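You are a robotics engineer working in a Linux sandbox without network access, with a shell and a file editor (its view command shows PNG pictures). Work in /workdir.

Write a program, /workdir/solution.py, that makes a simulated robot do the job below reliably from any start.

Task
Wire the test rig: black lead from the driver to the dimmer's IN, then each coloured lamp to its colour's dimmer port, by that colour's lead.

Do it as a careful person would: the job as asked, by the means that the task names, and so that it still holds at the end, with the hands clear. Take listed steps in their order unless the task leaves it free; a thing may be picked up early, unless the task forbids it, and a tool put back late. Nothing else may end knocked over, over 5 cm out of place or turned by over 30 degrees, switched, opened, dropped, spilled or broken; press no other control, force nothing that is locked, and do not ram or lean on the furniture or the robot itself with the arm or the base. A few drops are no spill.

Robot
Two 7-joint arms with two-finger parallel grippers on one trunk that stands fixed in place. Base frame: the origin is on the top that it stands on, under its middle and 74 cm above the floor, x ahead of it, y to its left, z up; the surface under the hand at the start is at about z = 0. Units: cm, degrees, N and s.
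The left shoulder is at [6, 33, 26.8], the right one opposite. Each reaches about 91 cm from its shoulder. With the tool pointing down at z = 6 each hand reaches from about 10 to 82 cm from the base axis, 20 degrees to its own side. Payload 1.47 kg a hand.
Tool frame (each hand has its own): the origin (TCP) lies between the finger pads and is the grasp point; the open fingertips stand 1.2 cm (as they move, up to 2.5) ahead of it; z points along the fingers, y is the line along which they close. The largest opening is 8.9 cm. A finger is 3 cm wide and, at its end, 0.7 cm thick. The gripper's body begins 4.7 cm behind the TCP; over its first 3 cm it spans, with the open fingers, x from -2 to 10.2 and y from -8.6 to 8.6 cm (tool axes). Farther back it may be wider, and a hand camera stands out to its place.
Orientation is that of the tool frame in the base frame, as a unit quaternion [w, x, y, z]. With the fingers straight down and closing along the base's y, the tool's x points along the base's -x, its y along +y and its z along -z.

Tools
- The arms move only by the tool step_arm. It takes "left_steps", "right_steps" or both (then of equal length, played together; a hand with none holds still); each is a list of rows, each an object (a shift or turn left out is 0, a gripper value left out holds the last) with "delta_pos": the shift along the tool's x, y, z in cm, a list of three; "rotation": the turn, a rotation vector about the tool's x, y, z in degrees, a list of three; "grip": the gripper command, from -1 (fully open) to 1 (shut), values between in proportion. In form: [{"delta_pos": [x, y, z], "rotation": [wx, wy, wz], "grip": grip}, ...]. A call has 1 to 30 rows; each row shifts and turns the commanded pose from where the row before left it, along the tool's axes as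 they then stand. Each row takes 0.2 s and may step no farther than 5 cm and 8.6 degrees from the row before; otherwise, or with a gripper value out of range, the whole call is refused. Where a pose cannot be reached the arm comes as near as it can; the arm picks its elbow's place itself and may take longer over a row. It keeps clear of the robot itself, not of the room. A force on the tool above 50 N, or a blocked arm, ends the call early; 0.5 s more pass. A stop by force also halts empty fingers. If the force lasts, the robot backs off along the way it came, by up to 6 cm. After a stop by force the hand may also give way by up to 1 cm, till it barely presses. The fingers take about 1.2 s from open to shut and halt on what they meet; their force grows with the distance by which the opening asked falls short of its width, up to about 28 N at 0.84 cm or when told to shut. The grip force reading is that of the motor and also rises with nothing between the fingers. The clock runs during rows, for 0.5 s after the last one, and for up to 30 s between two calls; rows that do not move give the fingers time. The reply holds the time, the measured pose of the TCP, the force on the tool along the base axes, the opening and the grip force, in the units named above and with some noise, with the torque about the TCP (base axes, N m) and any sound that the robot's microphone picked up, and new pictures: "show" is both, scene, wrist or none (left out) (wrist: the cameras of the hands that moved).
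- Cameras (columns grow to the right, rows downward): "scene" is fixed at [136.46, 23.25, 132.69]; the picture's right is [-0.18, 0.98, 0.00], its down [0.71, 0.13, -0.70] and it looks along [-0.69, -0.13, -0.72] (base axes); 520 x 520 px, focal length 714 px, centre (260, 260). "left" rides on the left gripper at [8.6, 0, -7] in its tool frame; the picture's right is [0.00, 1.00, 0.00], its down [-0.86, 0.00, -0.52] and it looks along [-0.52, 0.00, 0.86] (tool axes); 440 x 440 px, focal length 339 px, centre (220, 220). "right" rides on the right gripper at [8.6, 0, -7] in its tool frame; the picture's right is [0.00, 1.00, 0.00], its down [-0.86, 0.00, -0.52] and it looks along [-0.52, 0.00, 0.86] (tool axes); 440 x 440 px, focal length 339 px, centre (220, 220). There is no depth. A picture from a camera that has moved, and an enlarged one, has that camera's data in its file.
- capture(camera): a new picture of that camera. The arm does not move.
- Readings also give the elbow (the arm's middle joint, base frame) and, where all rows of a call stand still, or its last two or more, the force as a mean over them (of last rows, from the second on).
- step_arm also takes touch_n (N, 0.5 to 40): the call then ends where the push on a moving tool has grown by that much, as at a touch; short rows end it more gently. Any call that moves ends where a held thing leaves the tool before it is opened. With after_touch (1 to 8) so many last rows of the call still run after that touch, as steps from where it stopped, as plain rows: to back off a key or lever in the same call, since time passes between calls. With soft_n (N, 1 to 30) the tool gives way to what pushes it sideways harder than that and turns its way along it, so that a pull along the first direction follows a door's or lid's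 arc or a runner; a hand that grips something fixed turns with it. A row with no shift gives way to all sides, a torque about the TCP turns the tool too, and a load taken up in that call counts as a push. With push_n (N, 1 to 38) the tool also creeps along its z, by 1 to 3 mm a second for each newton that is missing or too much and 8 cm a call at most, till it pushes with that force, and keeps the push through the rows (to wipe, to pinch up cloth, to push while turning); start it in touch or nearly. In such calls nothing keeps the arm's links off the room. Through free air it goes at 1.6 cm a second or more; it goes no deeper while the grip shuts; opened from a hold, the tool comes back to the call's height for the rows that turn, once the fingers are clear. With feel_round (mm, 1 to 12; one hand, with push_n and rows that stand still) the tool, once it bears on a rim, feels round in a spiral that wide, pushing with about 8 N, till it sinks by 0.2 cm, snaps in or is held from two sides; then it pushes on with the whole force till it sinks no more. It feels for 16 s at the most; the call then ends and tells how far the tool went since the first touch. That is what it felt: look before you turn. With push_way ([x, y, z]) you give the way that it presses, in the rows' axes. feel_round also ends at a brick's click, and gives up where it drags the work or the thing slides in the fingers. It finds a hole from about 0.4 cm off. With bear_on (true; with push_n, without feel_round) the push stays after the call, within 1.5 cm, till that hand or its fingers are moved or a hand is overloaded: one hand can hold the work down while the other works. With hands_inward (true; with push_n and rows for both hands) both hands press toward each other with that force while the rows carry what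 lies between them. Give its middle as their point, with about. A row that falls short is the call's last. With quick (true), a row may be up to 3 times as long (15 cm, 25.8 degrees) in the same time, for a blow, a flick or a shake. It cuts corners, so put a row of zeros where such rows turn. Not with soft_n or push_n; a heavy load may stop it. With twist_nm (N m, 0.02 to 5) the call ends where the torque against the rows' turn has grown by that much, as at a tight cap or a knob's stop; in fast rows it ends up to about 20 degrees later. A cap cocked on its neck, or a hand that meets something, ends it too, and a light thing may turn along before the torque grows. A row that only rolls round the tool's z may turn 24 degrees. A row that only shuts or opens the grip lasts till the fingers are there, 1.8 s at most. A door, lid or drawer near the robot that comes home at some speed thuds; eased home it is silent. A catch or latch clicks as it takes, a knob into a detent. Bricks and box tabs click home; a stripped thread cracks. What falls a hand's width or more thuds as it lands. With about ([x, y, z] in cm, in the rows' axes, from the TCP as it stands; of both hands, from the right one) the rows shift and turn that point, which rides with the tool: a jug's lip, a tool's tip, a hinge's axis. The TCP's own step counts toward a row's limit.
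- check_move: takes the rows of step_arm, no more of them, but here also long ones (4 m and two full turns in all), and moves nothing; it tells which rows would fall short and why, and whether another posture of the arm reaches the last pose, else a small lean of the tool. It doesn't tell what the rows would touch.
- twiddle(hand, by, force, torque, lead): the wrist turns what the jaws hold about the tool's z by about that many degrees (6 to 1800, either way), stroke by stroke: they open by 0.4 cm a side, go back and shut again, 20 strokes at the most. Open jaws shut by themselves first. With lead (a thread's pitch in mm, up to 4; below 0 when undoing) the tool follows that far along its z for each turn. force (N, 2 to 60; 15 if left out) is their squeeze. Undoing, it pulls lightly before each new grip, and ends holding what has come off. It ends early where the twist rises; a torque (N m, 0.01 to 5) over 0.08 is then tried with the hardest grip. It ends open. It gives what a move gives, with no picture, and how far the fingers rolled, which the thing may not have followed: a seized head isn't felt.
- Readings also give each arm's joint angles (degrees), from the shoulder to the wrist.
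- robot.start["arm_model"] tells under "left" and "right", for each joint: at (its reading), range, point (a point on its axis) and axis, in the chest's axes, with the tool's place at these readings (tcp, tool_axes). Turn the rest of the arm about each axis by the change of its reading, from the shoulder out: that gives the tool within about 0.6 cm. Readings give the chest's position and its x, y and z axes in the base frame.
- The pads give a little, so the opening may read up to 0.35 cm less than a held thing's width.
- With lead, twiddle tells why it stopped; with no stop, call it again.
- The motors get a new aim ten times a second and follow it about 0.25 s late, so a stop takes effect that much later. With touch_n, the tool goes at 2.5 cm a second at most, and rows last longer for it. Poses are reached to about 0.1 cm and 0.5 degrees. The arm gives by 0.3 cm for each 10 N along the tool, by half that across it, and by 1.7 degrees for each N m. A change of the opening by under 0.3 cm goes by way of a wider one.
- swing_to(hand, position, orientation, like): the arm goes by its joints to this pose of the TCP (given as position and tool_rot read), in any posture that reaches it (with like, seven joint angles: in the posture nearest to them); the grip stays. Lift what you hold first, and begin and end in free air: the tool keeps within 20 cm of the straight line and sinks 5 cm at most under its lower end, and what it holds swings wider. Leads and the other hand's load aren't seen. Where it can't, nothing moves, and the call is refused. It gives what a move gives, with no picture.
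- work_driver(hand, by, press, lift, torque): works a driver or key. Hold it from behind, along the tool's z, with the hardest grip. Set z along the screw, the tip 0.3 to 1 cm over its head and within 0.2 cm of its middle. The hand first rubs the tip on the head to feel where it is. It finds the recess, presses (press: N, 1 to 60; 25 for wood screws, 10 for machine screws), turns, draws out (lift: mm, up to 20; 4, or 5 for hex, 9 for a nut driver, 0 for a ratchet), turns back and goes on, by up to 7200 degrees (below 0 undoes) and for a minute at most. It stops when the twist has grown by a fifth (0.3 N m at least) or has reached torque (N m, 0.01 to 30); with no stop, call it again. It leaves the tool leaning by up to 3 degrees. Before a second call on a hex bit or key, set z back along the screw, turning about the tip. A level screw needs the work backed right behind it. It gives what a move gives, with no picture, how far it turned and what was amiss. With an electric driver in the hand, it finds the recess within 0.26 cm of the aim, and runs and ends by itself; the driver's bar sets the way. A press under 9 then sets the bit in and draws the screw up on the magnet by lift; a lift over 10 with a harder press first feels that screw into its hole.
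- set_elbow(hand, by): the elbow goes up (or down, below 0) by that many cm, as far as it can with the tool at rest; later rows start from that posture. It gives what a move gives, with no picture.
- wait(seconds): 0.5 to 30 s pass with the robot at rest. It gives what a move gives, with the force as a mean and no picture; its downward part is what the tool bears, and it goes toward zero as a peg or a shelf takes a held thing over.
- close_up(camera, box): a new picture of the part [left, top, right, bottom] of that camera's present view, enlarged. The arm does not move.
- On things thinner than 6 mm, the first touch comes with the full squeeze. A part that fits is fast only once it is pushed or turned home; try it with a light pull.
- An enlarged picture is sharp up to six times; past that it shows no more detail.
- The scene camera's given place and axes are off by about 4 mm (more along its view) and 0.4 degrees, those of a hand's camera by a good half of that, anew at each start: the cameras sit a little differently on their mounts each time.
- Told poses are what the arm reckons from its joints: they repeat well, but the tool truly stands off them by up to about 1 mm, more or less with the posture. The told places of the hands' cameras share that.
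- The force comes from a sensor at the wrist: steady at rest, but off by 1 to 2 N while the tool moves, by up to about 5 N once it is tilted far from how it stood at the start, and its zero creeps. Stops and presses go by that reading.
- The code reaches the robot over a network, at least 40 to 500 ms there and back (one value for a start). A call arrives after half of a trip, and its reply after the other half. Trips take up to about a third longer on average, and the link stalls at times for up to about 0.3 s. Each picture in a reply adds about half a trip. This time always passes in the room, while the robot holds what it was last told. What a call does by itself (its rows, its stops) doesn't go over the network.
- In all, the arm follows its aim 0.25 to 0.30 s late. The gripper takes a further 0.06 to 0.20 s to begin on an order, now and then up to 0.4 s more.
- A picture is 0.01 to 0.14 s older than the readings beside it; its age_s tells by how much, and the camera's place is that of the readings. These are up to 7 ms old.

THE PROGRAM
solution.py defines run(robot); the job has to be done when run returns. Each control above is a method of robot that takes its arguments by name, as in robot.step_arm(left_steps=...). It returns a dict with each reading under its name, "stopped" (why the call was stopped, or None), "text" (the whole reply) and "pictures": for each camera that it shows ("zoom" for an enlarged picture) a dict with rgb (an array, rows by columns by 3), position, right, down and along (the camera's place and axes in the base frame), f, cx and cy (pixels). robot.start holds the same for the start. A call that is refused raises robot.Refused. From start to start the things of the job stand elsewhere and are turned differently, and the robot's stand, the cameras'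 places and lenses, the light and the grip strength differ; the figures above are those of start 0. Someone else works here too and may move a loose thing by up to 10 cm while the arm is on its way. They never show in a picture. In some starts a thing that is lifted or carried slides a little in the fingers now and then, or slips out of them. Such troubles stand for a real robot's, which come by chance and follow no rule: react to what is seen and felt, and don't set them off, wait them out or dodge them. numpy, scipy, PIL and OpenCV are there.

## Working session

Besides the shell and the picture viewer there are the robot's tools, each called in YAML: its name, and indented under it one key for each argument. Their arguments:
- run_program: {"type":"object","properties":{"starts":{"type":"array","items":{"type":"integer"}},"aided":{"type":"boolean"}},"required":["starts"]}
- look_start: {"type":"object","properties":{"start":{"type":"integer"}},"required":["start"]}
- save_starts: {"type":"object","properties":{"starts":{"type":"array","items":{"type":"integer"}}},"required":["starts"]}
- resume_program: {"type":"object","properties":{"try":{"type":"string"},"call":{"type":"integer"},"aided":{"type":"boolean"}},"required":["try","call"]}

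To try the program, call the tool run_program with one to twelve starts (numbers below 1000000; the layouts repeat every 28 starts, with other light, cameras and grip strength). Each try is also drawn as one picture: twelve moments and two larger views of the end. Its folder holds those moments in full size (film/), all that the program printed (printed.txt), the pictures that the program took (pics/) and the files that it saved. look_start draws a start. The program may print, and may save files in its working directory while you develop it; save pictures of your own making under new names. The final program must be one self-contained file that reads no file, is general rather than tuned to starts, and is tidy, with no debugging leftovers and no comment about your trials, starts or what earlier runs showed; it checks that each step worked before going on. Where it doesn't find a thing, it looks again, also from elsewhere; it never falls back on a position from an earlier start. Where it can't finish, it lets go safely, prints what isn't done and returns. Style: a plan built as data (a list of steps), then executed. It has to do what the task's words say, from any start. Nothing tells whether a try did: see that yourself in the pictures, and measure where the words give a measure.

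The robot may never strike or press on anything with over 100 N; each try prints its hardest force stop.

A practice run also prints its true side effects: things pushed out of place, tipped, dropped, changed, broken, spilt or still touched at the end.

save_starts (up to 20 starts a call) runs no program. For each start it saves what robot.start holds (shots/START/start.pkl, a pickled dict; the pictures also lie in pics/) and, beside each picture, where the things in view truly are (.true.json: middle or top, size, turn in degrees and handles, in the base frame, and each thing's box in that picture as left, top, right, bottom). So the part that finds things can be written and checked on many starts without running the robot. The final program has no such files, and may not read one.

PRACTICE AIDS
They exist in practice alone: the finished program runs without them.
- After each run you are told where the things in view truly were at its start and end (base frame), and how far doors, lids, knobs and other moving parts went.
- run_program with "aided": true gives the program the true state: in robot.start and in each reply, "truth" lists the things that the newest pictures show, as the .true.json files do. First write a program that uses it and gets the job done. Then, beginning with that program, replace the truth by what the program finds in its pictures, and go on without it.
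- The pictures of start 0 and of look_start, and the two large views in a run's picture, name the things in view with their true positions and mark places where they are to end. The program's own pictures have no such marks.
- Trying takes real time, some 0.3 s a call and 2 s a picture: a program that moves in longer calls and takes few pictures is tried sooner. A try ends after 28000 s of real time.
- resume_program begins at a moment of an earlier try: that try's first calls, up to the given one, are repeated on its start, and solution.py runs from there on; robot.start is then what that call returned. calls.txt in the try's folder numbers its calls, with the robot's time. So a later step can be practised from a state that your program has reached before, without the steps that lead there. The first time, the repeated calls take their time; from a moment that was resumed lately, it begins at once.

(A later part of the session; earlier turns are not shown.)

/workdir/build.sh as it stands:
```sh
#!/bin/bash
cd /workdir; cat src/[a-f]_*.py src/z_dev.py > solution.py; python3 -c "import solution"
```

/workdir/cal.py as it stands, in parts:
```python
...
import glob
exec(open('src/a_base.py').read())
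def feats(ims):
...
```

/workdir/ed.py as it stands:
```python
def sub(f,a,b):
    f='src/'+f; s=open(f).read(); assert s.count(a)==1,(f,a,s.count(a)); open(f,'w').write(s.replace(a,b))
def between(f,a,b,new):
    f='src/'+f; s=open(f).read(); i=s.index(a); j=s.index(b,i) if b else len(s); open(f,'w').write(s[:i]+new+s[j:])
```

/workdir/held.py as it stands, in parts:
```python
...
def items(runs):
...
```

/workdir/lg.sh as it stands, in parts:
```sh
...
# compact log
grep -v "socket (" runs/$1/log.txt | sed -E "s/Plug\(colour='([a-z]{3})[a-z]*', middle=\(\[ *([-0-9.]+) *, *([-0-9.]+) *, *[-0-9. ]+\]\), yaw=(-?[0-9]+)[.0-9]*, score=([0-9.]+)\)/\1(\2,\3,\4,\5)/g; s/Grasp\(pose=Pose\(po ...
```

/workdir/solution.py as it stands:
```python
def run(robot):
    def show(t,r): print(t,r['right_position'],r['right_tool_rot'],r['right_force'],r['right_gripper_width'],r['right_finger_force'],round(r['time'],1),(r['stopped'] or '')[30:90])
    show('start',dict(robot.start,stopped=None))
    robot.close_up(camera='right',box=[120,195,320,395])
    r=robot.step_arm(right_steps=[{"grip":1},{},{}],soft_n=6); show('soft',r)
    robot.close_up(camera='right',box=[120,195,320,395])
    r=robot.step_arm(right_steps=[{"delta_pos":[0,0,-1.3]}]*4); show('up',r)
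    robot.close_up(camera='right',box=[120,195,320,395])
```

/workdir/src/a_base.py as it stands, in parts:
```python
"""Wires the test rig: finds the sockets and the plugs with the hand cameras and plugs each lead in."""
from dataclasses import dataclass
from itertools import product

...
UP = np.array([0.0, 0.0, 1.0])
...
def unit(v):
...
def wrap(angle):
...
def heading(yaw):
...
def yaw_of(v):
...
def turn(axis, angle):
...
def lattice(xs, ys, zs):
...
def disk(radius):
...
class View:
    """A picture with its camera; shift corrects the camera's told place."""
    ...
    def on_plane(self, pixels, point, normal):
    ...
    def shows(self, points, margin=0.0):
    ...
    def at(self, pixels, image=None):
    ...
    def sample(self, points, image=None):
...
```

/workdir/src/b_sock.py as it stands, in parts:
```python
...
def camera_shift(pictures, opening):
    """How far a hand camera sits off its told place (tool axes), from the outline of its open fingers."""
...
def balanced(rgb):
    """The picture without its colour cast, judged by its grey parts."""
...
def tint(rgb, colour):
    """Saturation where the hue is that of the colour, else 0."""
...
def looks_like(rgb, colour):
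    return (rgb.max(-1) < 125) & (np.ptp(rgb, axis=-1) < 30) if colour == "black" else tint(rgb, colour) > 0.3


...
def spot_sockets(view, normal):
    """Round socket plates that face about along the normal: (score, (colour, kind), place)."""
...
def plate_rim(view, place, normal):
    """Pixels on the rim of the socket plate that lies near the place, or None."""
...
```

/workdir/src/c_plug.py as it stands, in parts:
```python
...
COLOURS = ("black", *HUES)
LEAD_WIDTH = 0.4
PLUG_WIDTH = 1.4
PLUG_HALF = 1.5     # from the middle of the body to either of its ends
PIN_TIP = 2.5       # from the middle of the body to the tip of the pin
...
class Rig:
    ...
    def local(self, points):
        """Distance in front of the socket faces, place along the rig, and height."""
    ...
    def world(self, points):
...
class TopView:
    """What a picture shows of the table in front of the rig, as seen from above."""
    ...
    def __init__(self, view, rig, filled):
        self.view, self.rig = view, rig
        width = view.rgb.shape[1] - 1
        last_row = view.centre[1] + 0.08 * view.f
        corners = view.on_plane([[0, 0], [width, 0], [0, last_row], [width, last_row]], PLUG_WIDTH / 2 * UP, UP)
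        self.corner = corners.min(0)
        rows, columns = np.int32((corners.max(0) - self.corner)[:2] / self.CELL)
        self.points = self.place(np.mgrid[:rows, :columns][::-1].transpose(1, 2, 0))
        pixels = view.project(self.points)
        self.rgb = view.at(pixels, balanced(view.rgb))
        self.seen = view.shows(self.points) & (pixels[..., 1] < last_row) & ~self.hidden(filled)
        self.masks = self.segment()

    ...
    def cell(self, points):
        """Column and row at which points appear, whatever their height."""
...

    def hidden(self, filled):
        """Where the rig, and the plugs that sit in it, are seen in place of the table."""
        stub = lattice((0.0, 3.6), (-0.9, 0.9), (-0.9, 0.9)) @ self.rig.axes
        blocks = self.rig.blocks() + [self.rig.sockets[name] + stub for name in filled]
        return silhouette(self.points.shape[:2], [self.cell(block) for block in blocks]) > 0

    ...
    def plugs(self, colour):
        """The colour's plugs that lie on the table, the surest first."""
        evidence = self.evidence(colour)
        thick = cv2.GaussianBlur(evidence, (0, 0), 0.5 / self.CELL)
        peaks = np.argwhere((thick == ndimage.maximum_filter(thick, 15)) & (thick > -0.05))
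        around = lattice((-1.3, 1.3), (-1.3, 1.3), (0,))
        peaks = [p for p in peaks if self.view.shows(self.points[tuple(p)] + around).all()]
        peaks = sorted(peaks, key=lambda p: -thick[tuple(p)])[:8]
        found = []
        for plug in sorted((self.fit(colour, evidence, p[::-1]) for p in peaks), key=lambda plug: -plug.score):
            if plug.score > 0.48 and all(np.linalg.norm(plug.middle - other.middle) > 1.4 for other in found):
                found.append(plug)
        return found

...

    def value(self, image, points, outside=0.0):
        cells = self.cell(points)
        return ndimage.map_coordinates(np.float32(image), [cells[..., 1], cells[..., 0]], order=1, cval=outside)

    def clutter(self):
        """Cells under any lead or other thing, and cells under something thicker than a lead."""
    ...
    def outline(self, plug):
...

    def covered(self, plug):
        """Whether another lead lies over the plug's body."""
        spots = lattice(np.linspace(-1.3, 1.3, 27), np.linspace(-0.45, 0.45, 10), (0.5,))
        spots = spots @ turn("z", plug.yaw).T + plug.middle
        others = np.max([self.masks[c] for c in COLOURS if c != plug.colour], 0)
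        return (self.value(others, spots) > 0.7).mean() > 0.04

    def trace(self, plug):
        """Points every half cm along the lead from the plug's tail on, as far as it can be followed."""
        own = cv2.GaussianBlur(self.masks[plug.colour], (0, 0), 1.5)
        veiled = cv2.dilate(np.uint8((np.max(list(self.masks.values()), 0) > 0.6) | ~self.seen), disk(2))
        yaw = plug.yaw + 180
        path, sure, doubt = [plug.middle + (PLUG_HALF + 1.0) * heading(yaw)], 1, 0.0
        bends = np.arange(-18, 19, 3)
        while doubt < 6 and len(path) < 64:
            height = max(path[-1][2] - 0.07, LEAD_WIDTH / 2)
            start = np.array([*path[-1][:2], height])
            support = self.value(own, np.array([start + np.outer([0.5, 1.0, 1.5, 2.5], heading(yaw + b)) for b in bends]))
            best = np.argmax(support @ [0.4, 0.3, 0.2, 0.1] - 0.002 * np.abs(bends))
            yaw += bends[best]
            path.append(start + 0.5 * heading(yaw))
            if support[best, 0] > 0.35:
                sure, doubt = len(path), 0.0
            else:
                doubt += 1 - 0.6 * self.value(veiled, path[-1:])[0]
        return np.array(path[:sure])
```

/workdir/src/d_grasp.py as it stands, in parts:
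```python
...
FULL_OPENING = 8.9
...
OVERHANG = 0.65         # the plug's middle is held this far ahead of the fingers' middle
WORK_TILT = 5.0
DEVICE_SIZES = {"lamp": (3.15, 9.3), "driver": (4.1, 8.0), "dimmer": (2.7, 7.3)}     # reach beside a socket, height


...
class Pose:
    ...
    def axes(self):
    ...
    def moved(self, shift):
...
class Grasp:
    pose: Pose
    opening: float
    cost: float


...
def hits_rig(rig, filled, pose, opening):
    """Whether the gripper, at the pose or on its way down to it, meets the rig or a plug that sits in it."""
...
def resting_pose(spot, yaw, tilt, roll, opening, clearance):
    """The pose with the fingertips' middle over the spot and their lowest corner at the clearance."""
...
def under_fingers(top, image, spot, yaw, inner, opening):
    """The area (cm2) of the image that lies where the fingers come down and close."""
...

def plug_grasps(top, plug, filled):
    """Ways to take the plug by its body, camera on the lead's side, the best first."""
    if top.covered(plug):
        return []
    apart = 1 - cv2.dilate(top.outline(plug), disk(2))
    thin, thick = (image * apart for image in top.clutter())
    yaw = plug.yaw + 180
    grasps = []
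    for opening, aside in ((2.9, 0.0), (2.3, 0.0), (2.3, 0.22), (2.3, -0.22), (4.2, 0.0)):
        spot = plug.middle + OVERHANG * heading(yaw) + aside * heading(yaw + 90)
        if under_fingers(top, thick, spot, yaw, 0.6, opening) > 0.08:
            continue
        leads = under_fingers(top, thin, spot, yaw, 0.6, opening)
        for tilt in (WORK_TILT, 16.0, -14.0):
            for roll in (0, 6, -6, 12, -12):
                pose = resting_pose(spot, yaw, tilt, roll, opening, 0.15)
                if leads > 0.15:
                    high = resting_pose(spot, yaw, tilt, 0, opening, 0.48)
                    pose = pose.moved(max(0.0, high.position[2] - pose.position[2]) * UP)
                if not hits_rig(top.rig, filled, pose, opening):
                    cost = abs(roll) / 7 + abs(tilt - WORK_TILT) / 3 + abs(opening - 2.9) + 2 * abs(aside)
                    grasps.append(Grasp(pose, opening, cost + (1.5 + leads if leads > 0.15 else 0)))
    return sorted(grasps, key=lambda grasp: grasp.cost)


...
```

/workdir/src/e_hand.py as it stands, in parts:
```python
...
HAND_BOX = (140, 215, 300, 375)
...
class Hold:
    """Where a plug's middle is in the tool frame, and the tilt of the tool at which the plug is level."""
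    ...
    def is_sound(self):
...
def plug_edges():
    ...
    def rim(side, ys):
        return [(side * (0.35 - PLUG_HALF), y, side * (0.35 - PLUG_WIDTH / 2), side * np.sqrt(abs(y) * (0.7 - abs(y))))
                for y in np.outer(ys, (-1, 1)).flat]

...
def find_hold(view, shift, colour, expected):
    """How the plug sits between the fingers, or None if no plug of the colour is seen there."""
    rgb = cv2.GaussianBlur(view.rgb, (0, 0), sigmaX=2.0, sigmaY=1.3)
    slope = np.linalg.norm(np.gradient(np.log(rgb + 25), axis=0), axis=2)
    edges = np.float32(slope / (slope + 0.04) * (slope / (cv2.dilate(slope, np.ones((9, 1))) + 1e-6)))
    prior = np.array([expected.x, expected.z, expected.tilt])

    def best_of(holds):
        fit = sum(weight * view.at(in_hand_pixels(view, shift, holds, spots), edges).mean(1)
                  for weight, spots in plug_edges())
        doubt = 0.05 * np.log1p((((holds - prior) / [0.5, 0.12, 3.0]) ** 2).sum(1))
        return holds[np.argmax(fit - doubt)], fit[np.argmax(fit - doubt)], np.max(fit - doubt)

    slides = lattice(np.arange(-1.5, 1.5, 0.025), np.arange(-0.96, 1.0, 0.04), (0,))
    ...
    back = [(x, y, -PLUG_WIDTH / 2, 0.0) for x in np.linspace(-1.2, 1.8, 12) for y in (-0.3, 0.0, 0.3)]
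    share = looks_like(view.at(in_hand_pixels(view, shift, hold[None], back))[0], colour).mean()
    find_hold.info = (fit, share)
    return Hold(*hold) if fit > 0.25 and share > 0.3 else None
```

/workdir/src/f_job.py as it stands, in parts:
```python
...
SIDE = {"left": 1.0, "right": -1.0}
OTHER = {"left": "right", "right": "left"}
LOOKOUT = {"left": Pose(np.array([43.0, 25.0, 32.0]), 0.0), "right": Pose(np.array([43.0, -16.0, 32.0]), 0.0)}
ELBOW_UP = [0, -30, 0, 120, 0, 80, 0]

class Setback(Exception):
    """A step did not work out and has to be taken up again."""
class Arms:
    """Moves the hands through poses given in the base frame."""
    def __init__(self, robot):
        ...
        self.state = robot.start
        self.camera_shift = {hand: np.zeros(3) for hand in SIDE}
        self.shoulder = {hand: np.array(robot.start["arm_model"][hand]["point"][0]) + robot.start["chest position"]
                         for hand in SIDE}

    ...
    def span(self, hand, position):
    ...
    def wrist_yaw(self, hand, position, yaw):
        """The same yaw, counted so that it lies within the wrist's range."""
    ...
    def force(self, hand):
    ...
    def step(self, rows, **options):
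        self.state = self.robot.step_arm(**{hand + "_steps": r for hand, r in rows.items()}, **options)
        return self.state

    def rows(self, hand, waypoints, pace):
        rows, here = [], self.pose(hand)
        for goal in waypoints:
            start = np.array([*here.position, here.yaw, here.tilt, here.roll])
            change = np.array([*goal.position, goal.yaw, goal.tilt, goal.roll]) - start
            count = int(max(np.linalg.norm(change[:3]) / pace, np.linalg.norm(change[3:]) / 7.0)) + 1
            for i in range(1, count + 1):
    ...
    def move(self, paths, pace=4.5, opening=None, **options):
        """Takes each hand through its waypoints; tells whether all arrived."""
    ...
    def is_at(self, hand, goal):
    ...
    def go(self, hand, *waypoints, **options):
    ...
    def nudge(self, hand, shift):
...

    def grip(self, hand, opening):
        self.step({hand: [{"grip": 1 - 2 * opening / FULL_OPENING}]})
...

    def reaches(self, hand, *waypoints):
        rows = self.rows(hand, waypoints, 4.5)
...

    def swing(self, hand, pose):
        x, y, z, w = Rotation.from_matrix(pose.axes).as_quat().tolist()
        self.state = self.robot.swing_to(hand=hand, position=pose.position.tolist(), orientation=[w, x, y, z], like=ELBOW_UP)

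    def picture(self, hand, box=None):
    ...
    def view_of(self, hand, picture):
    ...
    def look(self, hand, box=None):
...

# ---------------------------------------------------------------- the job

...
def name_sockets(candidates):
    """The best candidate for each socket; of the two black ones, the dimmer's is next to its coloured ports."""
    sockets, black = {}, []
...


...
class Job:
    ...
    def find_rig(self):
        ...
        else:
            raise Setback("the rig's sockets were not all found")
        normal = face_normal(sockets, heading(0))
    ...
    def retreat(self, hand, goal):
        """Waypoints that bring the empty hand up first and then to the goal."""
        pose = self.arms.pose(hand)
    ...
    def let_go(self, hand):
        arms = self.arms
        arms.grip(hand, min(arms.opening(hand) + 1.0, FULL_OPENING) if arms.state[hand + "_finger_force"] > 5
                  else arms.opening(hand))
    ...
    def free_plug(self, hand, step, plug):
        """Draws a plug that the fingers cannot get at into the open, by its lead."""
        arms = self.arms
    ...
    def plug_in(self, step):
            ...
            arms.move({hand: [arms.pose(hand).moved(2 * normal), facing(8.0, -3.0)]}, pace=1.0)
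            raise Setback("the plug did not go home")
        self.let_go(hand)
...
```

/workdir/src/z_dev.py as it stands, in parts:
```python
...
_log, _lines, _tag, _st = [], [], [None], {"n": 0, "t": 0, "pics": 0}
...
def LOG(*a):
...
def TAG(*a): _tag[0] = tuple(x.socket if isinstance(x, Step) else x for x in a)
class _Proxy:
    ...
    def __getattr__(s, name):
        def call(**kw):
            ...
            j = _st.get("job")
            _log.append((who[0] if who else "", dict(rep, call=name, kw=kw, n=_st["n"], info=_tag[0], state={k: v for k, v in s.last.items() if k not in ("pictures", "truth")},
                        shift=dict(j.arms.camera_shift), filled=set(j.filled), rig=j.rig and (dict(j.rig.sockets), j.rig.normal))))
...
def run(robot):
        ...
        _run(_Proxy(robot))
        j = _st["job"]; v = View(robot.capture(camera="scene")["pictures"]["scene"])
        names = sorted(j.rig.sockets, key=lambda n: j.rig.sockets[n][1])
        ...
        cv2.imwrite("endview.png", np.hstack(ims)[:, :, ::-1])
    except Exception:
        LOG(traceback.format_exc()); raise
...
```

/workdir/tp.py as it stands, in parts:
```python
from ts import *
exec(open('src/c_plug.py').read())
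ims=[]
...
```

View /workdir/v/a.png

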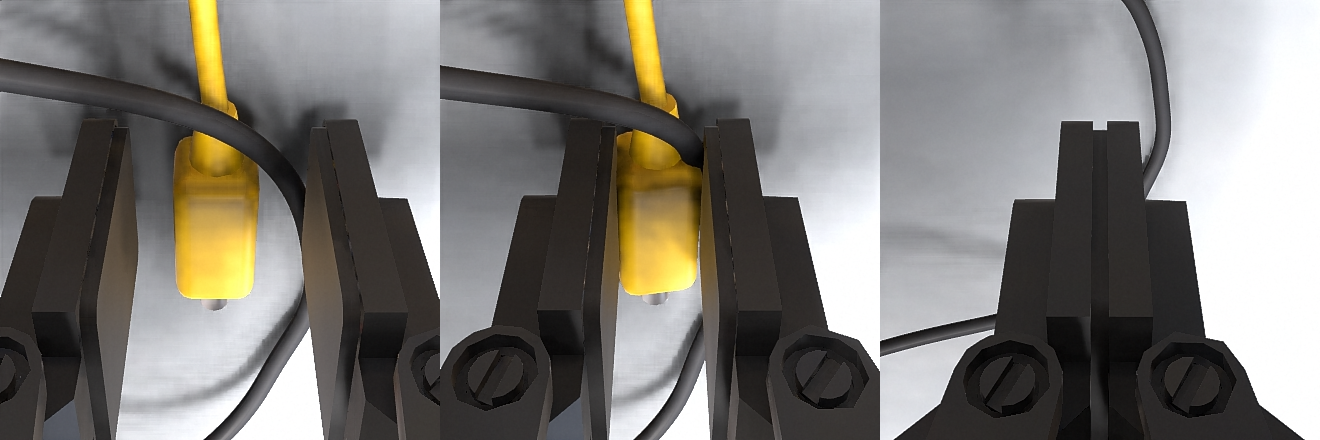

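```bash
cd /workdir && python3 - <<'E'
from ed import *
# ---- in hand
sub('e_hand.py','''[(side * (0.35 - PLUG_HALF), y, side * (0.35 - PLUG_WIDTH / 2), side * np.sqrt(abs(y) * (0.7 - abs(y))))
                for y in np.outer(ys, (-1, 1)).flat]''','''[(side * (0.31 - PLUG_HALF), y, side * (0.31 - PLUG_WIDTH / 2), side * np.sqrt(0.31 ** 2 - max(abs(y) - 0.39, 0) ** 2))
                for y in np.outer(ys, (-1, 1)).flat]''')
sub('e_hand.py','fit > 0.25 and share > 0.3','fit > 0.4 and share > 0.55')
sub('e_hand.py','    find_hold.info = (fit, share)\n','    LOG("hold", hold, fit, share)\n')
# ---- top view
sub('c_plug.py','''peaks = [p for p in peaks if self.view.shows(self.points[tuple(p)] + around).all()]''',
'''peaks = [p for p in peaks if self.view.shows(self.points[tuple(p)] + around).all()
                 and self.value(self.table, self.points[tuple(p)] + 0.7 * around, 1.0).min() > 0.5]''')
between('c_plug.py','    def covered(self','    def trace','''    def crossed(self, plug, back, front, half_width):
        """Whether another lead lies over this stretch of the plug's axis."""
        spots = lattice(np.arange(back, front, 0.1), np.linspace(-half_width, half_width, 7), (half_width,))
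        others = np.max([self.masks[c] for c in COLOURS if c != plug.colour], 0)
        over = self.value(others, spots @ turn("z", plug.yaw).T + plug.middle) > 0.7
        return over.sum() > 8

    def wired(self, colour):
        """Cells under the other leads that are plugged in, and so hang in the air."""
        masks = [np.uint8(self.masks[c] > 0.7) for c, _ in self.filled if c != colour]
        return cv2.morphologyEx(np.max(masks + [np.zeros(self.seen.shape, np.uint8)], 0), cv2.MORPH_OPEN, disk(1))

''')
sub('c_plug.py','self.view, self.rig = view, rig','self.view, self.rig, self.filled = view, rig, set(filled)')
sub('c_plug.py','~self.hidden(filled)','~self.hidden()')
sub('c_plug.py','def hidden(self, filled):','def hidden(self):')
sub('c_plug.py','+ stub for name in filled]','+ stub for name in self.filled]')
sub('c_plug.py','''        self.rgb = view.at(pixels, balanced(view.rgb))
''','''        self.picture = balanced(view.rgb)
        self.rgb = view.at(pixels, self.picture)
''')
sub('c_plug.py','''    def value(self, image''','''    def occupancy(self, name):
        """How much of a plug (0 to 1) is seen sticking out of the socket."""
        spots = self.rig.sockets[name] + lattice(np.arange(0.3, 3.7, 0.1), (-0.3, 0.0, 0.3), (0.0,)) @ self.rig.axes
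        match = looks_like(self.view.sample(spots, self.picture), name[0]) & self.view.shows(spots)
        return match.reshape(-1, 3).any(1).mean()

    def value(self, image''')
# ---- grasps
sub('d_grasp.py','''    opening: float
    cost: float''','''    opening: float
    width: float    # of what is taken
    cost: float''')
between('d_grasp.py','def plug_grasps',None,'''def plug_grasps(top, plug, bold=False):
    """Ways to take the plug by its body, camera on the lead's side, the best first.

    The fingers may shut over a lead that lies flat on the table; only bold grasps risk one that may be raised.
    """
    if top.crossed(plug, -1.3, 1.3, 0.45):
        return []
    apart = 1 - cv2.dilate(top.outline(plug), disk(2))
    thin, thick = (image * apart for image in top.clutter())
    if not bold:
        thick = np.maximum(thick, thin if top.crossed(plug, -4.5, -1.3, 0.1) else top.wired(plug.colour))
    yaw = plug.yaw + 180
    grasps = []
    for opening, aside in ((2.9, 0.0), (2.3, 0.0), (2.3, 0.22), (2.3, -0.22), (4.2, 0.0)):
        spot = plug.middle + OVERHANG * heading(yaw) + aside * heading(yaw + 90)
        if under_fingers(top, thick, spot, yaw, 0.6, opening) > 0.08:
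            continue
        leads = under_fingers(top, thin, spot, yaw, 0.6, opening)
        for tilt, roll in product((WORK_TILT, 16.0), (0, 6, -6, 12, -12)):
            pose = resting_pose(spot, yaw, tilt, roll, opening, 0.15)
            cost = abs(roll) / 7 + (tilt - WORK_TILT) / 3 + abs(opening - 2.9) + 2 * abs(aside)
            if leads > 0.15:
                high = resting_pose(spot, yaw, tilt, 0, opening, 0.48)
                pose, cost = pose.moved(max(0.0, high.position[2] - pose.position[2]) * UP), cost + 1.5 + leads
            if not hits_rig(top.rig, top.filled, pose, opening):
                grasps.append(Grasp(pose, opening, PLUG_WIDTH, cost))
    return sorted(grasps, key=lambda grasp: grasp.cost)


def too_near(rig, plug):
    """Whether the plug lies so near the rig that the gripper has to lean far over to take it."""
    spot = plug.middle - OVERHANG * heading(plug.yaw)
    return all(hits_rig(rig, (), resting_pose(spot, plug.yaw + 180, WORK_TILT, roll, 2.9, 0.15), 2.9) for roll in (0, 7, -7))


def lead_grasps(top, plug, path):
    """Ways to take the lead, by the plug's tail or farther along its path, the best first."""
    own = cv2.dilate(top.outline(plug), disk(2))
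    cv2.polylines(own, [np.int32(np.round(top.cell(path)))], False, 1, 7)
    others = np.max([top.masks[c] > 0.5 for c in HUES if c != plug.colour], 0)
    thin, thick = (image * (1 - own) for image in top.clutter())
    crowd = 8.0 * np.maximum(thin, others) + 8.0 * top.wired(plug.colour) + 25.0 * thick
    options = []
    for opening, roll in product((1.9, 1.4), (0, 7, -7, 14, -14, 20, -20, 26, -26)):
        spot = plug.middle - (PLUG_HALF + 1.9) * heading(plug.yaw)
        options.append((spot, plug.yaw + 180, roll, opening, 0.8, opening * abs(roll) / 8 + 1.9 - opening))
    for i in range(4, len(path) - 3):
        bare = top.value(top.masks[plug.colour], np.linspace(path[i - 3:i + 3], path[i - 2:i + 4], 4)) > 0.4
        course = yaw_of(path[i + 3] - path[i - 3])
        to_rig = np.clip(wrap(2 * (yaw_of(top.rig.axes[1]) - course)) / 2, -20, 20)
        for (opening, outward), skew in product(((1.9, 0.0), (1.3, 0.0), (1.3, 0.25)), (0, to_rig)):
            cost = 0.25 * i + 10 * (1 - bare.mean()) + 3 * (1.9 - opening + outward) + 0.1 * abs(skew)
            spot = path[i - 2:i + 3].mean(0) + outward * top.rig.normal
            options.append((spot, course + skew, 0.0, opening + 0.03 * abs(skew), LEAD_WIDTH, cost))
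    grasps = []
    for spot, yaw, roll, opening, width, cost in options:
        pose = resting_pose(spot, yaw, 0.0, roll, opening, 0.04)
        if not hits_rig(top.rig, top.filled, pose, opening):
            grasps.append(Grasp(pose, opening, width, cost + under_fingers(top, crowd, spot, yaw, 0.05, opening)))
    return sorted(grasps, key=lambda grasp: grasp.cost)


def towed(plug, path, shift):
    """Where the plug comes to lie when the far end of the path is drawn by the shift: (middle, yaw)."""
    if len(path) <= STIFF_POINTS:
        return plug.middle + shift, plug.yaw
    joints = np.vstack([path[-7:6:-16], plug.middle]) * [1, 1, 0]
    links = np.linalg.norm(np.diff(joints, axis=0), axis=1)
    for _ in range(12):
        joints[0] += shift / 12
        for i, link in enumerate(links):
            joints[i + 1] = joints[i] + link * unit(joints[i + 1] - joints[i])
    return joints[-1] + plug.middle[2] * UP, yaw_of(joints[-1] - joints[-2])


def clearing_shift(tops, plug, path, far_end, anchored):
    """The shift of the path's last point that leaves the plug in the open and disturbs the least."""
    rig, grip, onward = tops[0].rig, path[-1], unit(path[-1] - plug.middle)
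    area = lattice(np.arange(-3.5, 3.1, 0.25), np.arange(-2.75, 2.8, 0.25), (0,))
    crowds, gaps = [], []
    for top in tops:
        thin, thick = top.clutter()
        wired = top.wired(plug.colour)
        crowds.append((thin + 3 * thick + 3 * wired) * (cv2.dilate(top.masks[plug.colour], disk(3)) < 0.5))
        gaps.append(cv2.distanceTransform(1 - wired, cv2.DIST_L2, 3).clip(0, 30) * top.CELL)

    def cost(shift):
        middle, yaw = towed(plug, path, shift)
        points = area @ turn("z", yaw).T + middle
        total = 0.2 * np.linalg.norm(shift) + 40 * np.max([t.value(c, points) for t, c in zip(tops, crowds)], 0).mean()
        gap = np.min([t.value(g, np.linspace(grip, grip + shift, 40) + 2 * UP, 3.0) for t, g in zip(tops, gaps)], 0)
        total += 25 * (1 - (gap.min() + 0.1) / (gap[0] + 0.1))
        total += sum(1.5 * max(0.0, 8 - out) + 3 * max(0.0, out - 22) for out in rig.local(np.array([middle, grip + shift]))[:, 0])
        places = [middle, grip + shift]
        if anchored:
            slack = max(np.linalg.norm(grip - far_end), 25 - len(path) / 2)
            total += 3 * max(0.0, np.linalg.norm(grip + shift - far_end) - slack)
        elif far_end is not None:
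            chord = unit(far_end - grip)
            places.append(far_end + chord * (shift @ chord))
        if len(path) > STIFF_POINTS:
            total += 5 * max(0.0, -shift @ onward)
        return total + sum(2 * max(0.0, rig.ends[0] + 1 - y, y - rig.ends[1] + 3) for y in rig.local(np.array(places))[:, 1])

    return min((distance * heading(yaw) for yaw in range(0, 360, 15) for distance in (3, 4.5, 6, 8, 11, 14, 18)), key=cost)
''')
sub('d_grasp.py','WORK_TILT = 5.0\n','WORK_TILT = 5.0\nSTIFF_POINTS = 14       # so much of a lead\'s path moves as one piece with the plug\n')
# ---- arms
sub('f_job.py','''        self.camera_shift = {hand: np.zeros(3) for hand in SIDE}
''','''        self.shut = set()
        self.sounds = ""
        self.camera_shift = {hand: np.zeros(3) for hand in SIDE}
''')
sub('f_job.py','''rows.items()}, **options)
        return self.state
''','''rows.items()}, **options)
        self.sounds += str(self.state.get("heard") or "")
        return self.state

    def heard(self, sound):
        """Whether the sound came since it was last asked for."""
        before, self.sounds = self.sounds, self.sounds.replace(sound, "")
        return before != self.sounds
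''')
between('f_job.py','    def grip(self','    def reaches','''    def open(self, hand, opening):
        self.shut.discard(hand)
        self.step({hand: [{"grip": 1 - 2 * opening / FULL_OPENING}]})

    def close(self, hand):
        self.shut.add(hand)
        self.step({hand: [{"grip": 1.0}, {}]}, soft_n=6)

    def holds(self, hand, widths):
        return widths[0] < self.opening(hand) < widths[1] and self.state[hand + "_finger_force"] > 8

''')
between('f_job.py','# ---------------------------------------------------------------- the job',None,'')
s=open('src/f_job.py').read().rstrip()+'\n'
s=s.replace('''LOOKOUT = {"left": Pose(np.array([43.0, 25.0, 32.0]), 0.0), "right": Pose(np.array([43.0, -16.0, 32.0]), 0.0)}\n''','')
open('src/f_arms.py','w').write(s)
E
rm src/f_job.py; sed -i 's/\[a-f\]/[a-g]/' build.sh
cat > src/g_job.py <<'E'


# ---------------------------------------------------------------- the job

@dataclass(frozen=True)
class Step:
    """"lay out" draws the colour's plugs clear of the rig; "plug in" puts one into that colour's socket on the device."""
    action: str
    colour: str
    device: str = ""

    @property
    def socket(self):
        return self.colour, self.device

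    def __str__(self):
        return f"{self.action} the {self.colour} lead" + (f" at the {self.device}" if self.device else "")


PLAN = [
    *(Step("lay out", colour) for colour in ("blue", "red", "yellow", "black")),
    Step("plug in", "black", "driver"), Step("plug in", "black", "dimmer"),
    *(Step("plug in", colour, device) for colour in ("yellow", "red", "blue") for device in ("lamp", "dimmer")),
]
SOCKETS = [step.socket for step in PLAN if step.device]
TRIES = {"lay out": 5, "plug in": 12}

HOVER_HEIGHT = 13.0
CARRY_HEIGHT = 8.5
READY_OPENING = 2.9
PLUG_HELD = (1.15, 1.46)
LEAD_HELD = (0.1, 1.1)


def name_sockets(candidates):
    """The best candidate for each socket; of the two black ones, the dimmer's is next to its coloured ports."""
    sockets, black = {}, []
    for _, name, place in sorted(candidates, key=lambda c: -c[0]):
        if name[0] != "black":
            sockets.setdefault(name, place)
        elif all(np.linalg.norm(place - other) > 3 for other in black):
            black.append(place)
    ports = [place for name, place in sockets.items() if name[1] == "dimmer"]
    if ports and len(black) >= 2:
        black = sorted(black[:2], key=lambda place: min(np.linalg.norm(place - port) for port in ports))
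        sockets["black", "dimmer"], sockets["black", "driver"] = black
    return sockets


def face_normal(sockets, about):
    places = np.array(list(sockets.values())) * [1, 1, 0]
    normal = np.cross(UP, np.linalg.svd(places - places.mean(0))[2][0])
    return normal * np.sign(normal @ about)


def pinpoint_socket(view, place, normal):
    """The middle of the socket that lies about at the place, from a near view."""
    spotted = [c for c in spot_sockets(view, normal) if np.linalg.norm(c[2] - place) < 2]
    if spotted:
        place = max(spotted, key=lambda c: c[0])[2]
    rim = plate_rim(view, place, normal)
    LOG("socket (", place, rim is not None)
    if rim is None:
        return place

    def misfit(shift):
        centre = place + [*shift, 0]
        return np.linalg.norm(view.on_plane(rim, centre, normal) - centre, axis=1) - SOCKET_RADIUS

    return place + [*least_squares(misfit, [0.0, 0.0]).x, 0]


def near_any(place, places, distance):
    return any(np.linalg.norm((place - other)[:2]) < distance for other in places)


@dataclass
class Record:
    """What the earlier tries of a step came to."""
    tries: int = 0
    freed: int = 0
    snags: int = 0
    mirages: list = field(default_factory=list)     # where a plug seemed to be, but was not
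    misses: list = field(default_factory=list)      # where the plug could not be taken
    bad_spots: list = field(default_factory=list)   # where the lead could not be taken
    short_arm: str = ""                             # the hand that last failed to reach


class Job:
    def __init__(self, robot):
        self.robot = robot
        self.arms = Arms(robot)
        self.lookouts = {hand: Pose(np.array([43.0, 4.5 + 20.5 * side, 32.0]), 0.0) for hand, side in SIDE.items()}
        self.rig = None
        self.done = set()
        self.doubted = set()
        self.records = defaultdict(Record)
        self.tops, self.surveyed = [], None

    @property
    def filled(self):
        return {step.socket for step in self.done | self.doubted if step.device}

    # -- looking

    def find_rig(self):
        arms = self.arms
        for hand in SIDE:
            arms.swing(hand, self.lookouts[hand])
        pictures, candidates = [], []
        for shift in ((0, 0, 0), (-3, 10, -8), (-3, -10, -8), (10, 0, 0), (5, 15, 0), (5, -20, 0)):
            arms.move({hand: [self.lookouts[hand].moved(shift)] for hand in SIDE}, opening=FULL_OPENING)
            for hand in SIDE:
                pictures.append((hand, arms.picture(hand)))
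                candidates += spot_sockets(View(pictures[-1][1]), heading(0))
            sockets = name_sockets(candidates)
            if len(sockets) == len(SOCKETS):
                break
        else:
            raise Setback("the rig's sockets were not all found")
        normal = face_normal(sockets, heading(0))
        names = sorted(sockets, key=lambda name: sockets[name][1])
        near = {}
        for pair in zip(names[4:], names[:4]):
            arms.move({hand: [Pose(sockets[name] + 10 * normal + 6 * UP, yaw_of(normal), 25.0)]
                       for hand, name in zip(SIDE, pair)})
            near.update({name: (hand, arms.picture(hand)) for hand, name in zip(SIDE, pair)})
        pictures += near.values()
        for hand in SIDE:
            arms.camera_shift[hand] = camera_shift([p for h, p in pictures if h == hand], arms.opening(hand))
        sockets = {name: pinpoint_socket(arms.view_of(*near[name]), sockets[name], normal) for name in names}
        self.rig = rig = Rig(sockets, face_normal(sockets, normal))
        self.lookouts = {hand: Pose(rig.world([19.0, np.mean(rig.ends) + 20.5 * side, 32.0]), yaw_of(rig.normal))
                         for hand, side in SIDE.items()}

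    def rising_to(self, hand, goal):
        """Waypoints that bring the empty hand up first and then to the goal."""
        pose = self.arms.pose(hand)
        return [pose.moved(max(0.0, HOVER_HEIGHT - pose.position[2]) * UP), goal]

    def top_view(self, hand):
        return TopView(self.arms.look(hand), self.rig, self.filled)

    def look_down(self, shift=(0, 0, 0)):
        arms = self.arms
        goals = {hand: self.lookouts[hand].moved(shift) for hand in SIDE}
        arms.move({hand: self.rising_to(hand, goal) for hand, goal in goals.items()}, opening=READY_OPENING)
        for hand, goal in goals.items():
            if not arms.is_at(hand, goal):
                arms.swing(hand, goal)
        return [self.top_view(hand) for hand in SIDE]

    def survey(self):
        """Looks over the table, and takes back the steps whose plugs are out or may have come loose."""
        if self.arms.state is self.surveyed:
            return
        self.tops = self.look_down()
        plugged = {step for step in self.done | self.doubted if step.device}
        LOG("occupancy", [round(max(top.occupancy(s.socket) for top in self.tops), 2) for s in PLAN if s in plugged])

        def empty(steps):
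            return {step for step in steps if max(top.occupancy(step.socket) for top in self.tops) < 0.8}

        if empty(plugged):
            self.tops += self.look_down((-5, 3, -4))
        lost = empty(plugged)
        if self.arms.heard("pop") or lost:
            self.doubted |= plugged
        self.done -= self.doubted
        self.doubted -= lost
        if lost:
            self.tops = [TopView(top.view, self.rig, self.filled) for top in self.tops]
        self.surveyed = self.arms.state

    def loose_plugs(self, step):
        """The loose plugs of the step's lead, from as many places as it takes to see them."""
        wanted = 2 - sum(colour == step.colour for colour, _ in self.filled)
        plugs, tops = [], self.tops
        for shift in ((-6, 12, -6), (-6, -14, -6), (6, 0, -8), None):
            for plug in sorted((p for top in tops for p in top.plugs(step.colour)), key=lambda p: -p.score):
                if not near_any(plug.middle, [p.middle for p in plugs], 2):
                    plug.score -= 0.3 * near_any(plug.middle, self.records[step].mirages, 1)
                    plugs.append(plug)
            if shift is None or sum(plug.score > 0.58 for plug in plugs) >= wanted:
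                break
            tops = self.look_down(shift)
            self.tops = self.tops + tops
        LOG("survey", plugs)
        return sorted(plugs, key=lambda p: -p.score)[:wanted]

    def choose_hand(self, step, *places):
        def effort(hand):
            return max(self.arms.span(hand, place) for place in places) + 30 * (hand == self.records[step].short_arm)

        return min(SIDE, key=effort)

    def hover(self, hand, plug):
        position = plug.middle * [1, 1, 0] + 1.5 * heading(plug.yaw) + HOVER_HEIGHT * UP
        position = position + max(0.0, 4 - self.rig.local(position)[0]) * self.rig.normal
        bearing = self.arms.bearing(hand, position)
        return Pose(position, bearing + np.clip(wrap(plug.yaw + 180 - bearing), -160, 160))

    def approach(self, step, hand, plug, *places):
        """Brings the hand over the plug and the other hand clear of all the places; finds the plug again from there."""
        other = OTHER[hand]
        lookout = self.lookouts[other]
        room = max(SIDE[other] * (place - lookout.position)[1] for place in (plug.middle, *places)) + 30
        parked = lookout.moved([0, SIDE[other] * np.clip(room, 0, 18), 0])
        for _ in range(3):
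            self.arms.move({hand: [self.hover(hand, plug)], other: [parked]})
            top = self.top_view(hand)
            found = top.plugs(plug.colour)
            LOG("close", found)
            if not found:
                self.records[step].mirages.append(plug.middle)
                raise Setback("the plug is not where it was seen")
            before, plug = plug, max(found, key=lambda p: p.score - 0.02 * np.linalg.norm(p.middle - plug.middle))
            if np.linalg.norm(plug.middle - before.middle) < 2.5 and abs(wrap(plug.yaw - before.yaw)) < 25:
                break
        return top, plug

    # -- taking hold and letting go

    def take(self, step, hand, grasps):
        """Goes down in the first grasp that the arm reaches and shuts the hand, unless it lands on something."""
        arms = self.arms
        for grasp in grasps[:8]:
            pose = grasp.pose
            pose.yaw = arms.wrist_yaw(hand, pose.position, pose.yaw)
            above, near = (pose.moved(-back * pose.axes[:, 2]) for back in (8.0, 2.0))
            if not arms.reaches(hand, above, pose):
                self.records[step].short_arm = hand
                continue
            LOG("grasp", hand, grasp)
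            arms.go(hand, above, near, pace=2.5, opening=grasp.opening)
            arms.move({hand: [pose]}, pace=0.5, touch_n=6)
            LOG("down", arms.pose(hand).position[2] - pose.position[2], arms.force(hand))
            if arms.pose(hand).position[2] < pose.position[2] + 0.4:
                sink = (grasp.opening - grasp.width - 0.2) / 2 * abs(np.tan(np.radians(pose.roll)))
                if sink > 0.06:
                    arms.open(hand, grasp.width + 0.2)
                    arms.move({hand: [pose.moved(sink * pose.axes[:, 2])]}, touch_n=6)
                arms.close(hand)
            LOG("width", arms.opening(hand), arms.state[hand + "_finger_force"])
            return grasp
        return None

    def let_go(self, hand):
        """Opens the hand a little and draws it back along its fingers."""
        arms = self.arms
        if hand in arms.shut:
            arms.open(hand, min(arms.opening(hand) + 1.0, FULL_OPENING))
        pose = arms.pose(hand)
        if pose.position[2] < HOVER_HEIGHT - 3:
            arms.move({hand: [pose.moved((pose.position[2] - HOVER_HEIGHT + 1) * pose.axes[:, 2])]}, pace=2.5)

    def put_down(self, hand):
        """Lowers what the hand may be carrying to the table, clear of the rig, and lets go."""
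        arms = self.arms
        pose = arms.pose(hand)
        if hand in arms.shut and arms.opening(hand) > LEAD_HELD[0] and pose.position[2] > 4:
            away = pose.moved(max(0.0, 9 - self.rig.local(pose.position)[0]) * self.rig.normal)
            arms.move({hand: [away]}, pace=1.0)
            arms.move({hand: [away.moved((3.0 - away.position[2]) * UP)]}, pace=0.5, touch_n=4)
        self.let_go(hand)

    def free_plug(self, step, hand, top, plug, far_end):
        """Draws a plug that the fingers cannot get at into the open, by its lead."""
        arms, record = self.arms, self.records[step]
        record.freed += 1

        def options():
            path = top.trace(plug)
            return path, [g for g in lead_grasps(top, plug, path) if not near_any(g.pose.position, record.bad_spots, 1.5)]

        path, grasps = options()
        if not grasps or grasps[0].cost > 6:
            out, along, _ = self.rig.local(plug.middle - 10 * heading(plug.yaw))
            arms.move({hand: self.rising_to(hand, Pose(self.rig.world([max(out + 3, 9), along, 27]), yaw_of(self.rig.normal)))})
            top = self.top_view(hand)
            path, grasps = options()
        grasp = self.take(step, hand, grasps)
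        if grasp is None:
            raise Setback("neither the plug nor its lead can be got at")
        if not arms.holds(hand, LEAD_HELD):
            record.bad_spots.append(grasp.pose.position)
            raise Setback("the lead could not be taken")
        pose = arms.pose(hand)
        path = path[:np.argmin(np.linalg.norm(path - pose.position, axis=1)) + 1]
        anchored = any(colour == step.colour for colour, _ in self.filled)
        shift = clearing_shift(self.tops, plug, path, far_end, anchored)
        LOG("shift", shift, towed(plug, path, shift))
        lifted = pose.moved(1.7 * UP)
        arms.go(hand, lifted, lifted.moved(shift), pace=0.5, touch_n=6)
        arms.move({hand: [pose.moved(shift + 0.3 * UP)]}, pace=0.5, touch_n=4)
        self.let_go(hand)

    def pick_up(self, step):
        """Takes the step's plug; gives the hand and how it holds the plug."""
        arms, record, socket = self.arms, self.records[step], self.rig.sockets[step.socket]
        other_socket = next(self.rig.sockets[name] for name in SOCKETS if name[0] == step.colour and name != step.socket)
        plugs = sorted(self.loose_plugs(step), key=lambda p: (p.score > 0.45, p.middle @ (socket - other_socket)))
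        if not plugs:
            raise Setback("no loose plug is in sight")
        hand = self.choose_hand(step, plugs[-1].middle, socket)
        top, plug = self.approach(step, hand, plugs[-1], socket)
        grasps = [] if near_any(plug.middle, record.misses, 1.5) else plug_grasps(top, plug, bold=record.freed >= 3)
        if self.take(step, hand, grasps) is None:
            record.misses.clear()
            self.free_plug(step, hand, top, plug, plugs[0].middle if len(plugs) == 2 else other_socket)
            raise Setback("the plug first had to be drawn into the open")
        record.misses.append(plug.middle)
        if not arms.holds(hand, PLUG_HELD):
            raise Setback("the plug was not gripped squarely")
        pose = arms.pose(hand)
        middle = plug.middle * [1, 1, np.cos(np.radians(pose.roll)) + abs(np.sin(np.radians(pose.roll)))]
        x, _, z = pose.axes.T @ (middle - pose.position)
        self.carry(step, hand, pose.moved(pose.axes[:, 2] * (CARRY_HEIGHT - pose.position[2]) / pose.axes[2, 2]))
        record.misses.clear()
        return hand, Hold(x, z, pose.tilt)

    def carry(self, step, hand, *waypoints):
        """Moves the held plug; stops where its lead snags, before another plug is pulled out."""
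        arms, record = self.arms, self.records[step]
        for _ in range(2):
            arrived = arms.move({hand: waypoints}, pace=1.5, touch_n=min(7 + 2 * record.snags, 20))
            if not arms.holds(hand, (PLUG_HELD[0], 2 * PLUG_WIDTH)):
                raise Setback("the plug slipped out of the fingers")
            if arrived:
                return
            waypoints = waypoints[-1:]
            if not arms.state["stopped"]:
                record.short_arm = hand
            elif np.linalg.norm(arms.force(hand)) > 4:
                record.snags += 1
                break
        raise Setback("the plug could not be carried to its socket")

    def check_hold(self, step, hand, hold):
        TAG("held", hand, hold.middle, hold.tilt, step)
        hold = find_hold(self.arms.look(hand, HAND_BOX), self.arms.camera_shift[hand], step.colour, hold)
        if hold is None or not hold.is_sound():
            raise Setback("the plug does not sit well in the fingers")
        return hold

    # -- plugging in

    def facing(self, step, hold, gap, rise=0.0):
        """The pose that puts the held plug's pin in front of the step's socket by the gap."""
        middle = self.rig.sockets[step.socket] + (PIN_TIP + gap) * self.rig.normal + rise * UP
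        pose = Pose(middle, yaw_of(self.rig.normal), hold.tilt)
        return pose.moved(-pose.axes @ hold.middle)

    def push(self, hand, force, **options):
        """Presses the held plug toward the rig; tells whether it snapped in."""
        arms = self.arms
        arms.heard("snap")
        arms.step({hand: [{}] * 10}, push_n=force, push_way=(arms.pose(hand).axes.T @ -self.rig.normal).tolist(), **options)
        LOG("push", arms.state.get("heard"), arms.force(hand), [v for k, v in arms.state.items() if "since" in k])
        return arms.heard("snap")

    def resists_pull(self, hand):
        arms, normal = self.arms, self.rig.normal
        pressing = max(0.0, arms.force(hand) @ normal)
        arms.nudge(hand, (0.22 + 0.025 * pressing) * normal)
        pull = -arms.force(hand) @ normal
        arms.nudge(hand, -0.22 * normal)
        LOG("pull", pull)
        return pull > 2 and arms.holds(hand, (PLUG_HELD[0], 2 * PLUG_WIDTH))

    def insert(self, step):
        arms = self.arms
        hand, hold = self.pick_up(step)
        self.carry(step, hand, self.facing(step, hold, 5.5, 2.4))
        for search in (5, 8, 8):
            hold = self.check_hold(step, hand, hold)
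            arms.go(hand, self.facing(step, hold, 1.5, 2.0), self.facing(step, hold, 0.8), pace=1.2)
            hold = self.check_hold(step, hand, hold)
            arms.go(hand, self.facing(step, hold, 0.6))
            snapped = self.push(hand, 17, feel_round=search)
            depth = (self.facing(step, hold, 0.0).position - arms.pose(hand).position) @ self.rig.normal
            LOG("depth", depth)
            if not snapped and 0.45 < depth < 1.3:
                snapped = self.push(hand, 24)
            if snapped and self.resists_pull(hand):
                self.let_go(hand)
                return
            arms.go(hand, arms.pose(hand).moved(2.5 * self.rig.normal), self.facing(step, hold, 5.5, 2.4), pace=1.0)
            arms.heard("pop")
        raise Setback("the plug did not go home")

    def reseat(self, step):
        """Takes a plug that still sits in its socket, presses it home and tries it."""
        arms, socket = self.arms, self.rig.sockets[step.socket]
        self.doubted.discard(step)
        hand = self.choose_hand(step, socket)
        other = OTHER[hand]
        pose = self.facing(step, Hold(-OVERHANG - 0.15, 2.1, WORK_TILT), PLUG_HALF - PIN_TIP)
        arms.move({hand: [pose.moved(7 * UP)], other: [self.lookouts[other].moved([0, 12 * SIDE[other], 0])]})
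        arms.go(hand, pose, pace=0.5, touch_n=6)
        arms.close(hand)
        if not arms.holds(hand, (PLUG_HELD[0], 2 * PLUG_WIDTH)):
            raise Setback("the plug is out of its socket")
        self.push(hand, 17)
        if not self.resists_pull(hand):
            raise Setback("the plug has come loose")
        self.let_go(hand)

    # -- the plan

    def lay_out(self, step):
        plugs = sorted(self.loose_plugs(step), key=lambda p: (not too_near(self.rig, p), self.rig.local(p.middle)[0]))
        if plugs and too_near(self.rig, plugs[0]):
            hand = self.choose_hand(step, plugs[0].middle)
            top, plug = self.approach(step, hand, plugs[0], plugs[0].middle - 15 * heading(plugs[0].yaw))
            self.free_plug(step, hand, top, plug, plugs[1].middle if len(plugs) == 2 else None)
            raise Setback("a plug first had to be drawn into the open")

    def plug_in(self, step):
        if step in self.doubted:
            self.reseat(step)
        else:
            self.insert(step)

    def next_step(self, plan):
        """The first step that is still to do; no lamp is wired while the black lead is not in."""
        for step in plan:
            if step not in self.done:
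                if self.records[step].tries < TRIES[step.action]:
                    return step
                if step.device and step.colour == "black":
                    break
        return None

    def free_hands(self):
        for hand in SIDE:
            with suppress(self.robot.Refused):
                self.put_down(hand)

    def execute(self, plan):
        actions = {"lay out": self.lay_out, "plug in": self.plug_in}
        self.survey()
        while step := self.next_step(plan):
            self.records[step].tries += 1
            try:
                LOG("STEP", step)
                actions[step.action](step)
                self.done.add(step)
            except (Setback, self.robot.Refused) as setback:
                LOG("SETBACK", setback)
                self.records[step].reason = str(setback)
                self.free_hands()
            self.survey()

    def stand_clear(self):
        self.free_hands()
        with suppress(self.robot.Refused):
            self.arms.move({hand: self.rising_to(hand, self.lookouts[hand]) for hand in SIDE})


def run(robot):
    job = Job(robot)
    try:
        job.find_rig()
        job.execute(PLAN)
    except (Setback, robot.Refused) as setback:
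        print(f"Cannot go on: {setback}.")
    finally:
        job.stand_clear()
    left = [step for step in PLAN if step.device and step not in job.done]
    for step in left:
        print(f"Not done: {step} ({job.records[step].reason}).")
    if not left:
        print("The rig is wired.")
E
python3 - <<'E'
from ed import *
sub('g_job.py','''    short_arm: str = ""                             # the hand that last failed to reach
''','''    short_arm: str = ""                             # the hand that last failed to reach
    reason: str = "its turn did not come"
''')
sub('a_base.py','from dataclasses import dataclass\n','from collections import defaultdict\nfrom contextlib import suppress\nfrom dataclasses import dataclass, field\n')
sub('f_arms.py','''        self.state = self.robot.swing_to(hand=hand, position=pose.position.tolist(), orientation=[w, x, y, z], like=ELBOW_UP)''','''        with suppress(self.robot.Refused):
            self.state = self.robot.swing_to(hand=hand, position=pose.position.tolist(), orientation=[w, x, y, z],
                                             like=ELBOW_UP)''')
sub('g_job.py','''    """"lay out" draws the colour's plugs clear of the rig; "plug in" puts one into that colour's socket on the device."""''','''    """To lay out a lead draws its plugs clear of the rig; to plug it in puts one into its socket on the device."""''')
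between('z_dev.py','        j = _st["job"]; v = View','    except Exception','')
sub('z_dev.py','who[0] if who else ""','([n for n in who if n not in ("top_view", "look_down")] or [""])[0]')
E
./build.sh; cat > tocc.py <<'E'
import sys,pickle,numpy as np
from solution import *
R={}
for run in sys.argv[1:]:
    log=pickle.load(open(run+'/log.pkl','rb')); pend=[]
    for t,r in log:
        if t in('survey','') and r['call']=='capture' and 'scene' not in r['pictures']:
            (h,p),=r['pictures'].items(); v=View(p,np.array([p['right'],p['down'],p['along']]).T@CAMERA_AXES@r['shift'][h])
            pend.append(TopView(v,Rig(*r['rig']),r['filled']))
            if len(pend)==2:
                for n in SOCKETS: R.setdefault((n,n in r['filled']),[]).append((round(max(t.occupancy(n) for t in pend),2),run[-2:]))
                pend=[]
for k in sorted(R): x=sorted(set(R[k])); print(k,*[f'{a}@{b}' for a,b in (x[:5] if k[1] else x[-5:])])
E
python3 tocc.py runs/011_* runs/008_*
```

```text
(('black', 'dimmer'), False) 0.38@19 0.41@19 0.41@22 0.41@t4 0.44@22
(('black', 'dimmer'), True) 0.0@15 0.97@t4 1.0@15 1.0@19 1.0@20
(('black', 'driver'), False) 0.59@t6 0.68@22 0.68@t4 0.71@19 0.71@t1
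(('black', 'driver'), True) 0.68@19 0.71@19 0.74@19 0.76@19 0.94@15
(('blue', 'dimmer'), False) 0.21@15 0.21@20 0.21@t1 0.24@15 0.24@20
(('blue', 'dimmer'), True) 1.0@15 1.0@19 1.0@20 1.0@22 1.0@t1
(('blue', 'lamp'), False) 0.26@t6 0.29@15 0.29@t6 0.32@15 0.32@t4
(('blue', 'lamp'), True) 0.97@15 1.0@15 1.0@19 1.0@20 1.0@22
(('red', 'dimmer'), False) 0.21@19 0.21@t1 0.24@15 0.24@20 0.24@t1
(('red', 'dimmer'), True) 1.0@15 1.0@19 1.0@20 1.0@22 1.0@t1
(('red', 'lamp'), False) 0.35@20 0.35@22 0.35@t1 0.35@t4 0.35@t6
(('red', 'lamp'), True) 1.0@15 1.0@19 1.0@20 1.0@22 1.0@t1
(('yellow', 'dimmer'), False) 0.35@t4 0.35@t6 0.38@t6 0.44@t1 0.47@t1
(('yellow', 'dimmer'), True) 0.26@t6 0.35@t6 0.38@t6 1.0@15 1.0@19
(('yellow', 'lamp'), False) 0.62@t4 0.65@t1 0.65@t4 0.65@t6 0.68@22
(('yellow', 'lamp'), True) 1.0@15 1.0@19 1.0@20 1.0@22 1.0@t1
```

```bash
cd /workdir && python3 - <<'E'
from ed import *
between('g_job.py','        """Looks over the table, and takes back','    def loose_plugs','''        """Looks over the table, and puts in doubt the steps whose plugs may have come out."""
        if self.arms.state is self.surveyed:
            return
        self.tops = self.look_down()
        self.surveyed = self.arms.state
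        popped = self.arms.heard("pop")
        for step in [step for step in self.done if step.device]:
            occupancy = max(top.occupancy(step.socket) for top in self.tops)
            if occupancy < 0.93: LOG("OCCUPANCY", step, occupancy)
            if popped or occupancy < self.records[step].occupancy - 0.16:
                self.records[step].occupancy = occupancy
                self.done.remove(step)
                self.doubted.add(step)

''')
sub('g_job.py','''    reason: str =''','''    occupancy: float = 1.0                          # how much of the seated plug can be seen
    reason: str =''')
sub('g_job.py','''            if snapped and self.resists_pull(hand):
''','''            if snapped and self.resists_pull(hand):
                self.records[step].occupancy = 1.0
''')
sub('b_sock.py','''(rgb.max(-1) < 125) & (np.ptp(rgb, axis=-1) < 30) if colour == "black" else tint(rgb, colour) > 0.3''','''(rgb.max(-1) < 110) & (np.ptp(rgb, axis=-1) < 28) if colour == "black" else tint(rgb, colour) > 0.3''')
E
./build.sh; python3 tocc.py runs/011_* runs/008_* | head -4
```

```text
(('black', 'dimmer'), False) 0.24@22 0.26@19 0.26@t1 0.26@t4 0.32@22
(('black', 'dimmer'), True) 0.0@15 0.97@t4 1.0@15 1.0@19 1.0@20
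(('black', 'driver'), False) 0.44@t4 0.47@t4 0.53@t1 0.59@22 0.62@19
(('black', 'driver'), True) 0.53@19 0.59@19 0.62@19 0.68@19 0.71@19
```

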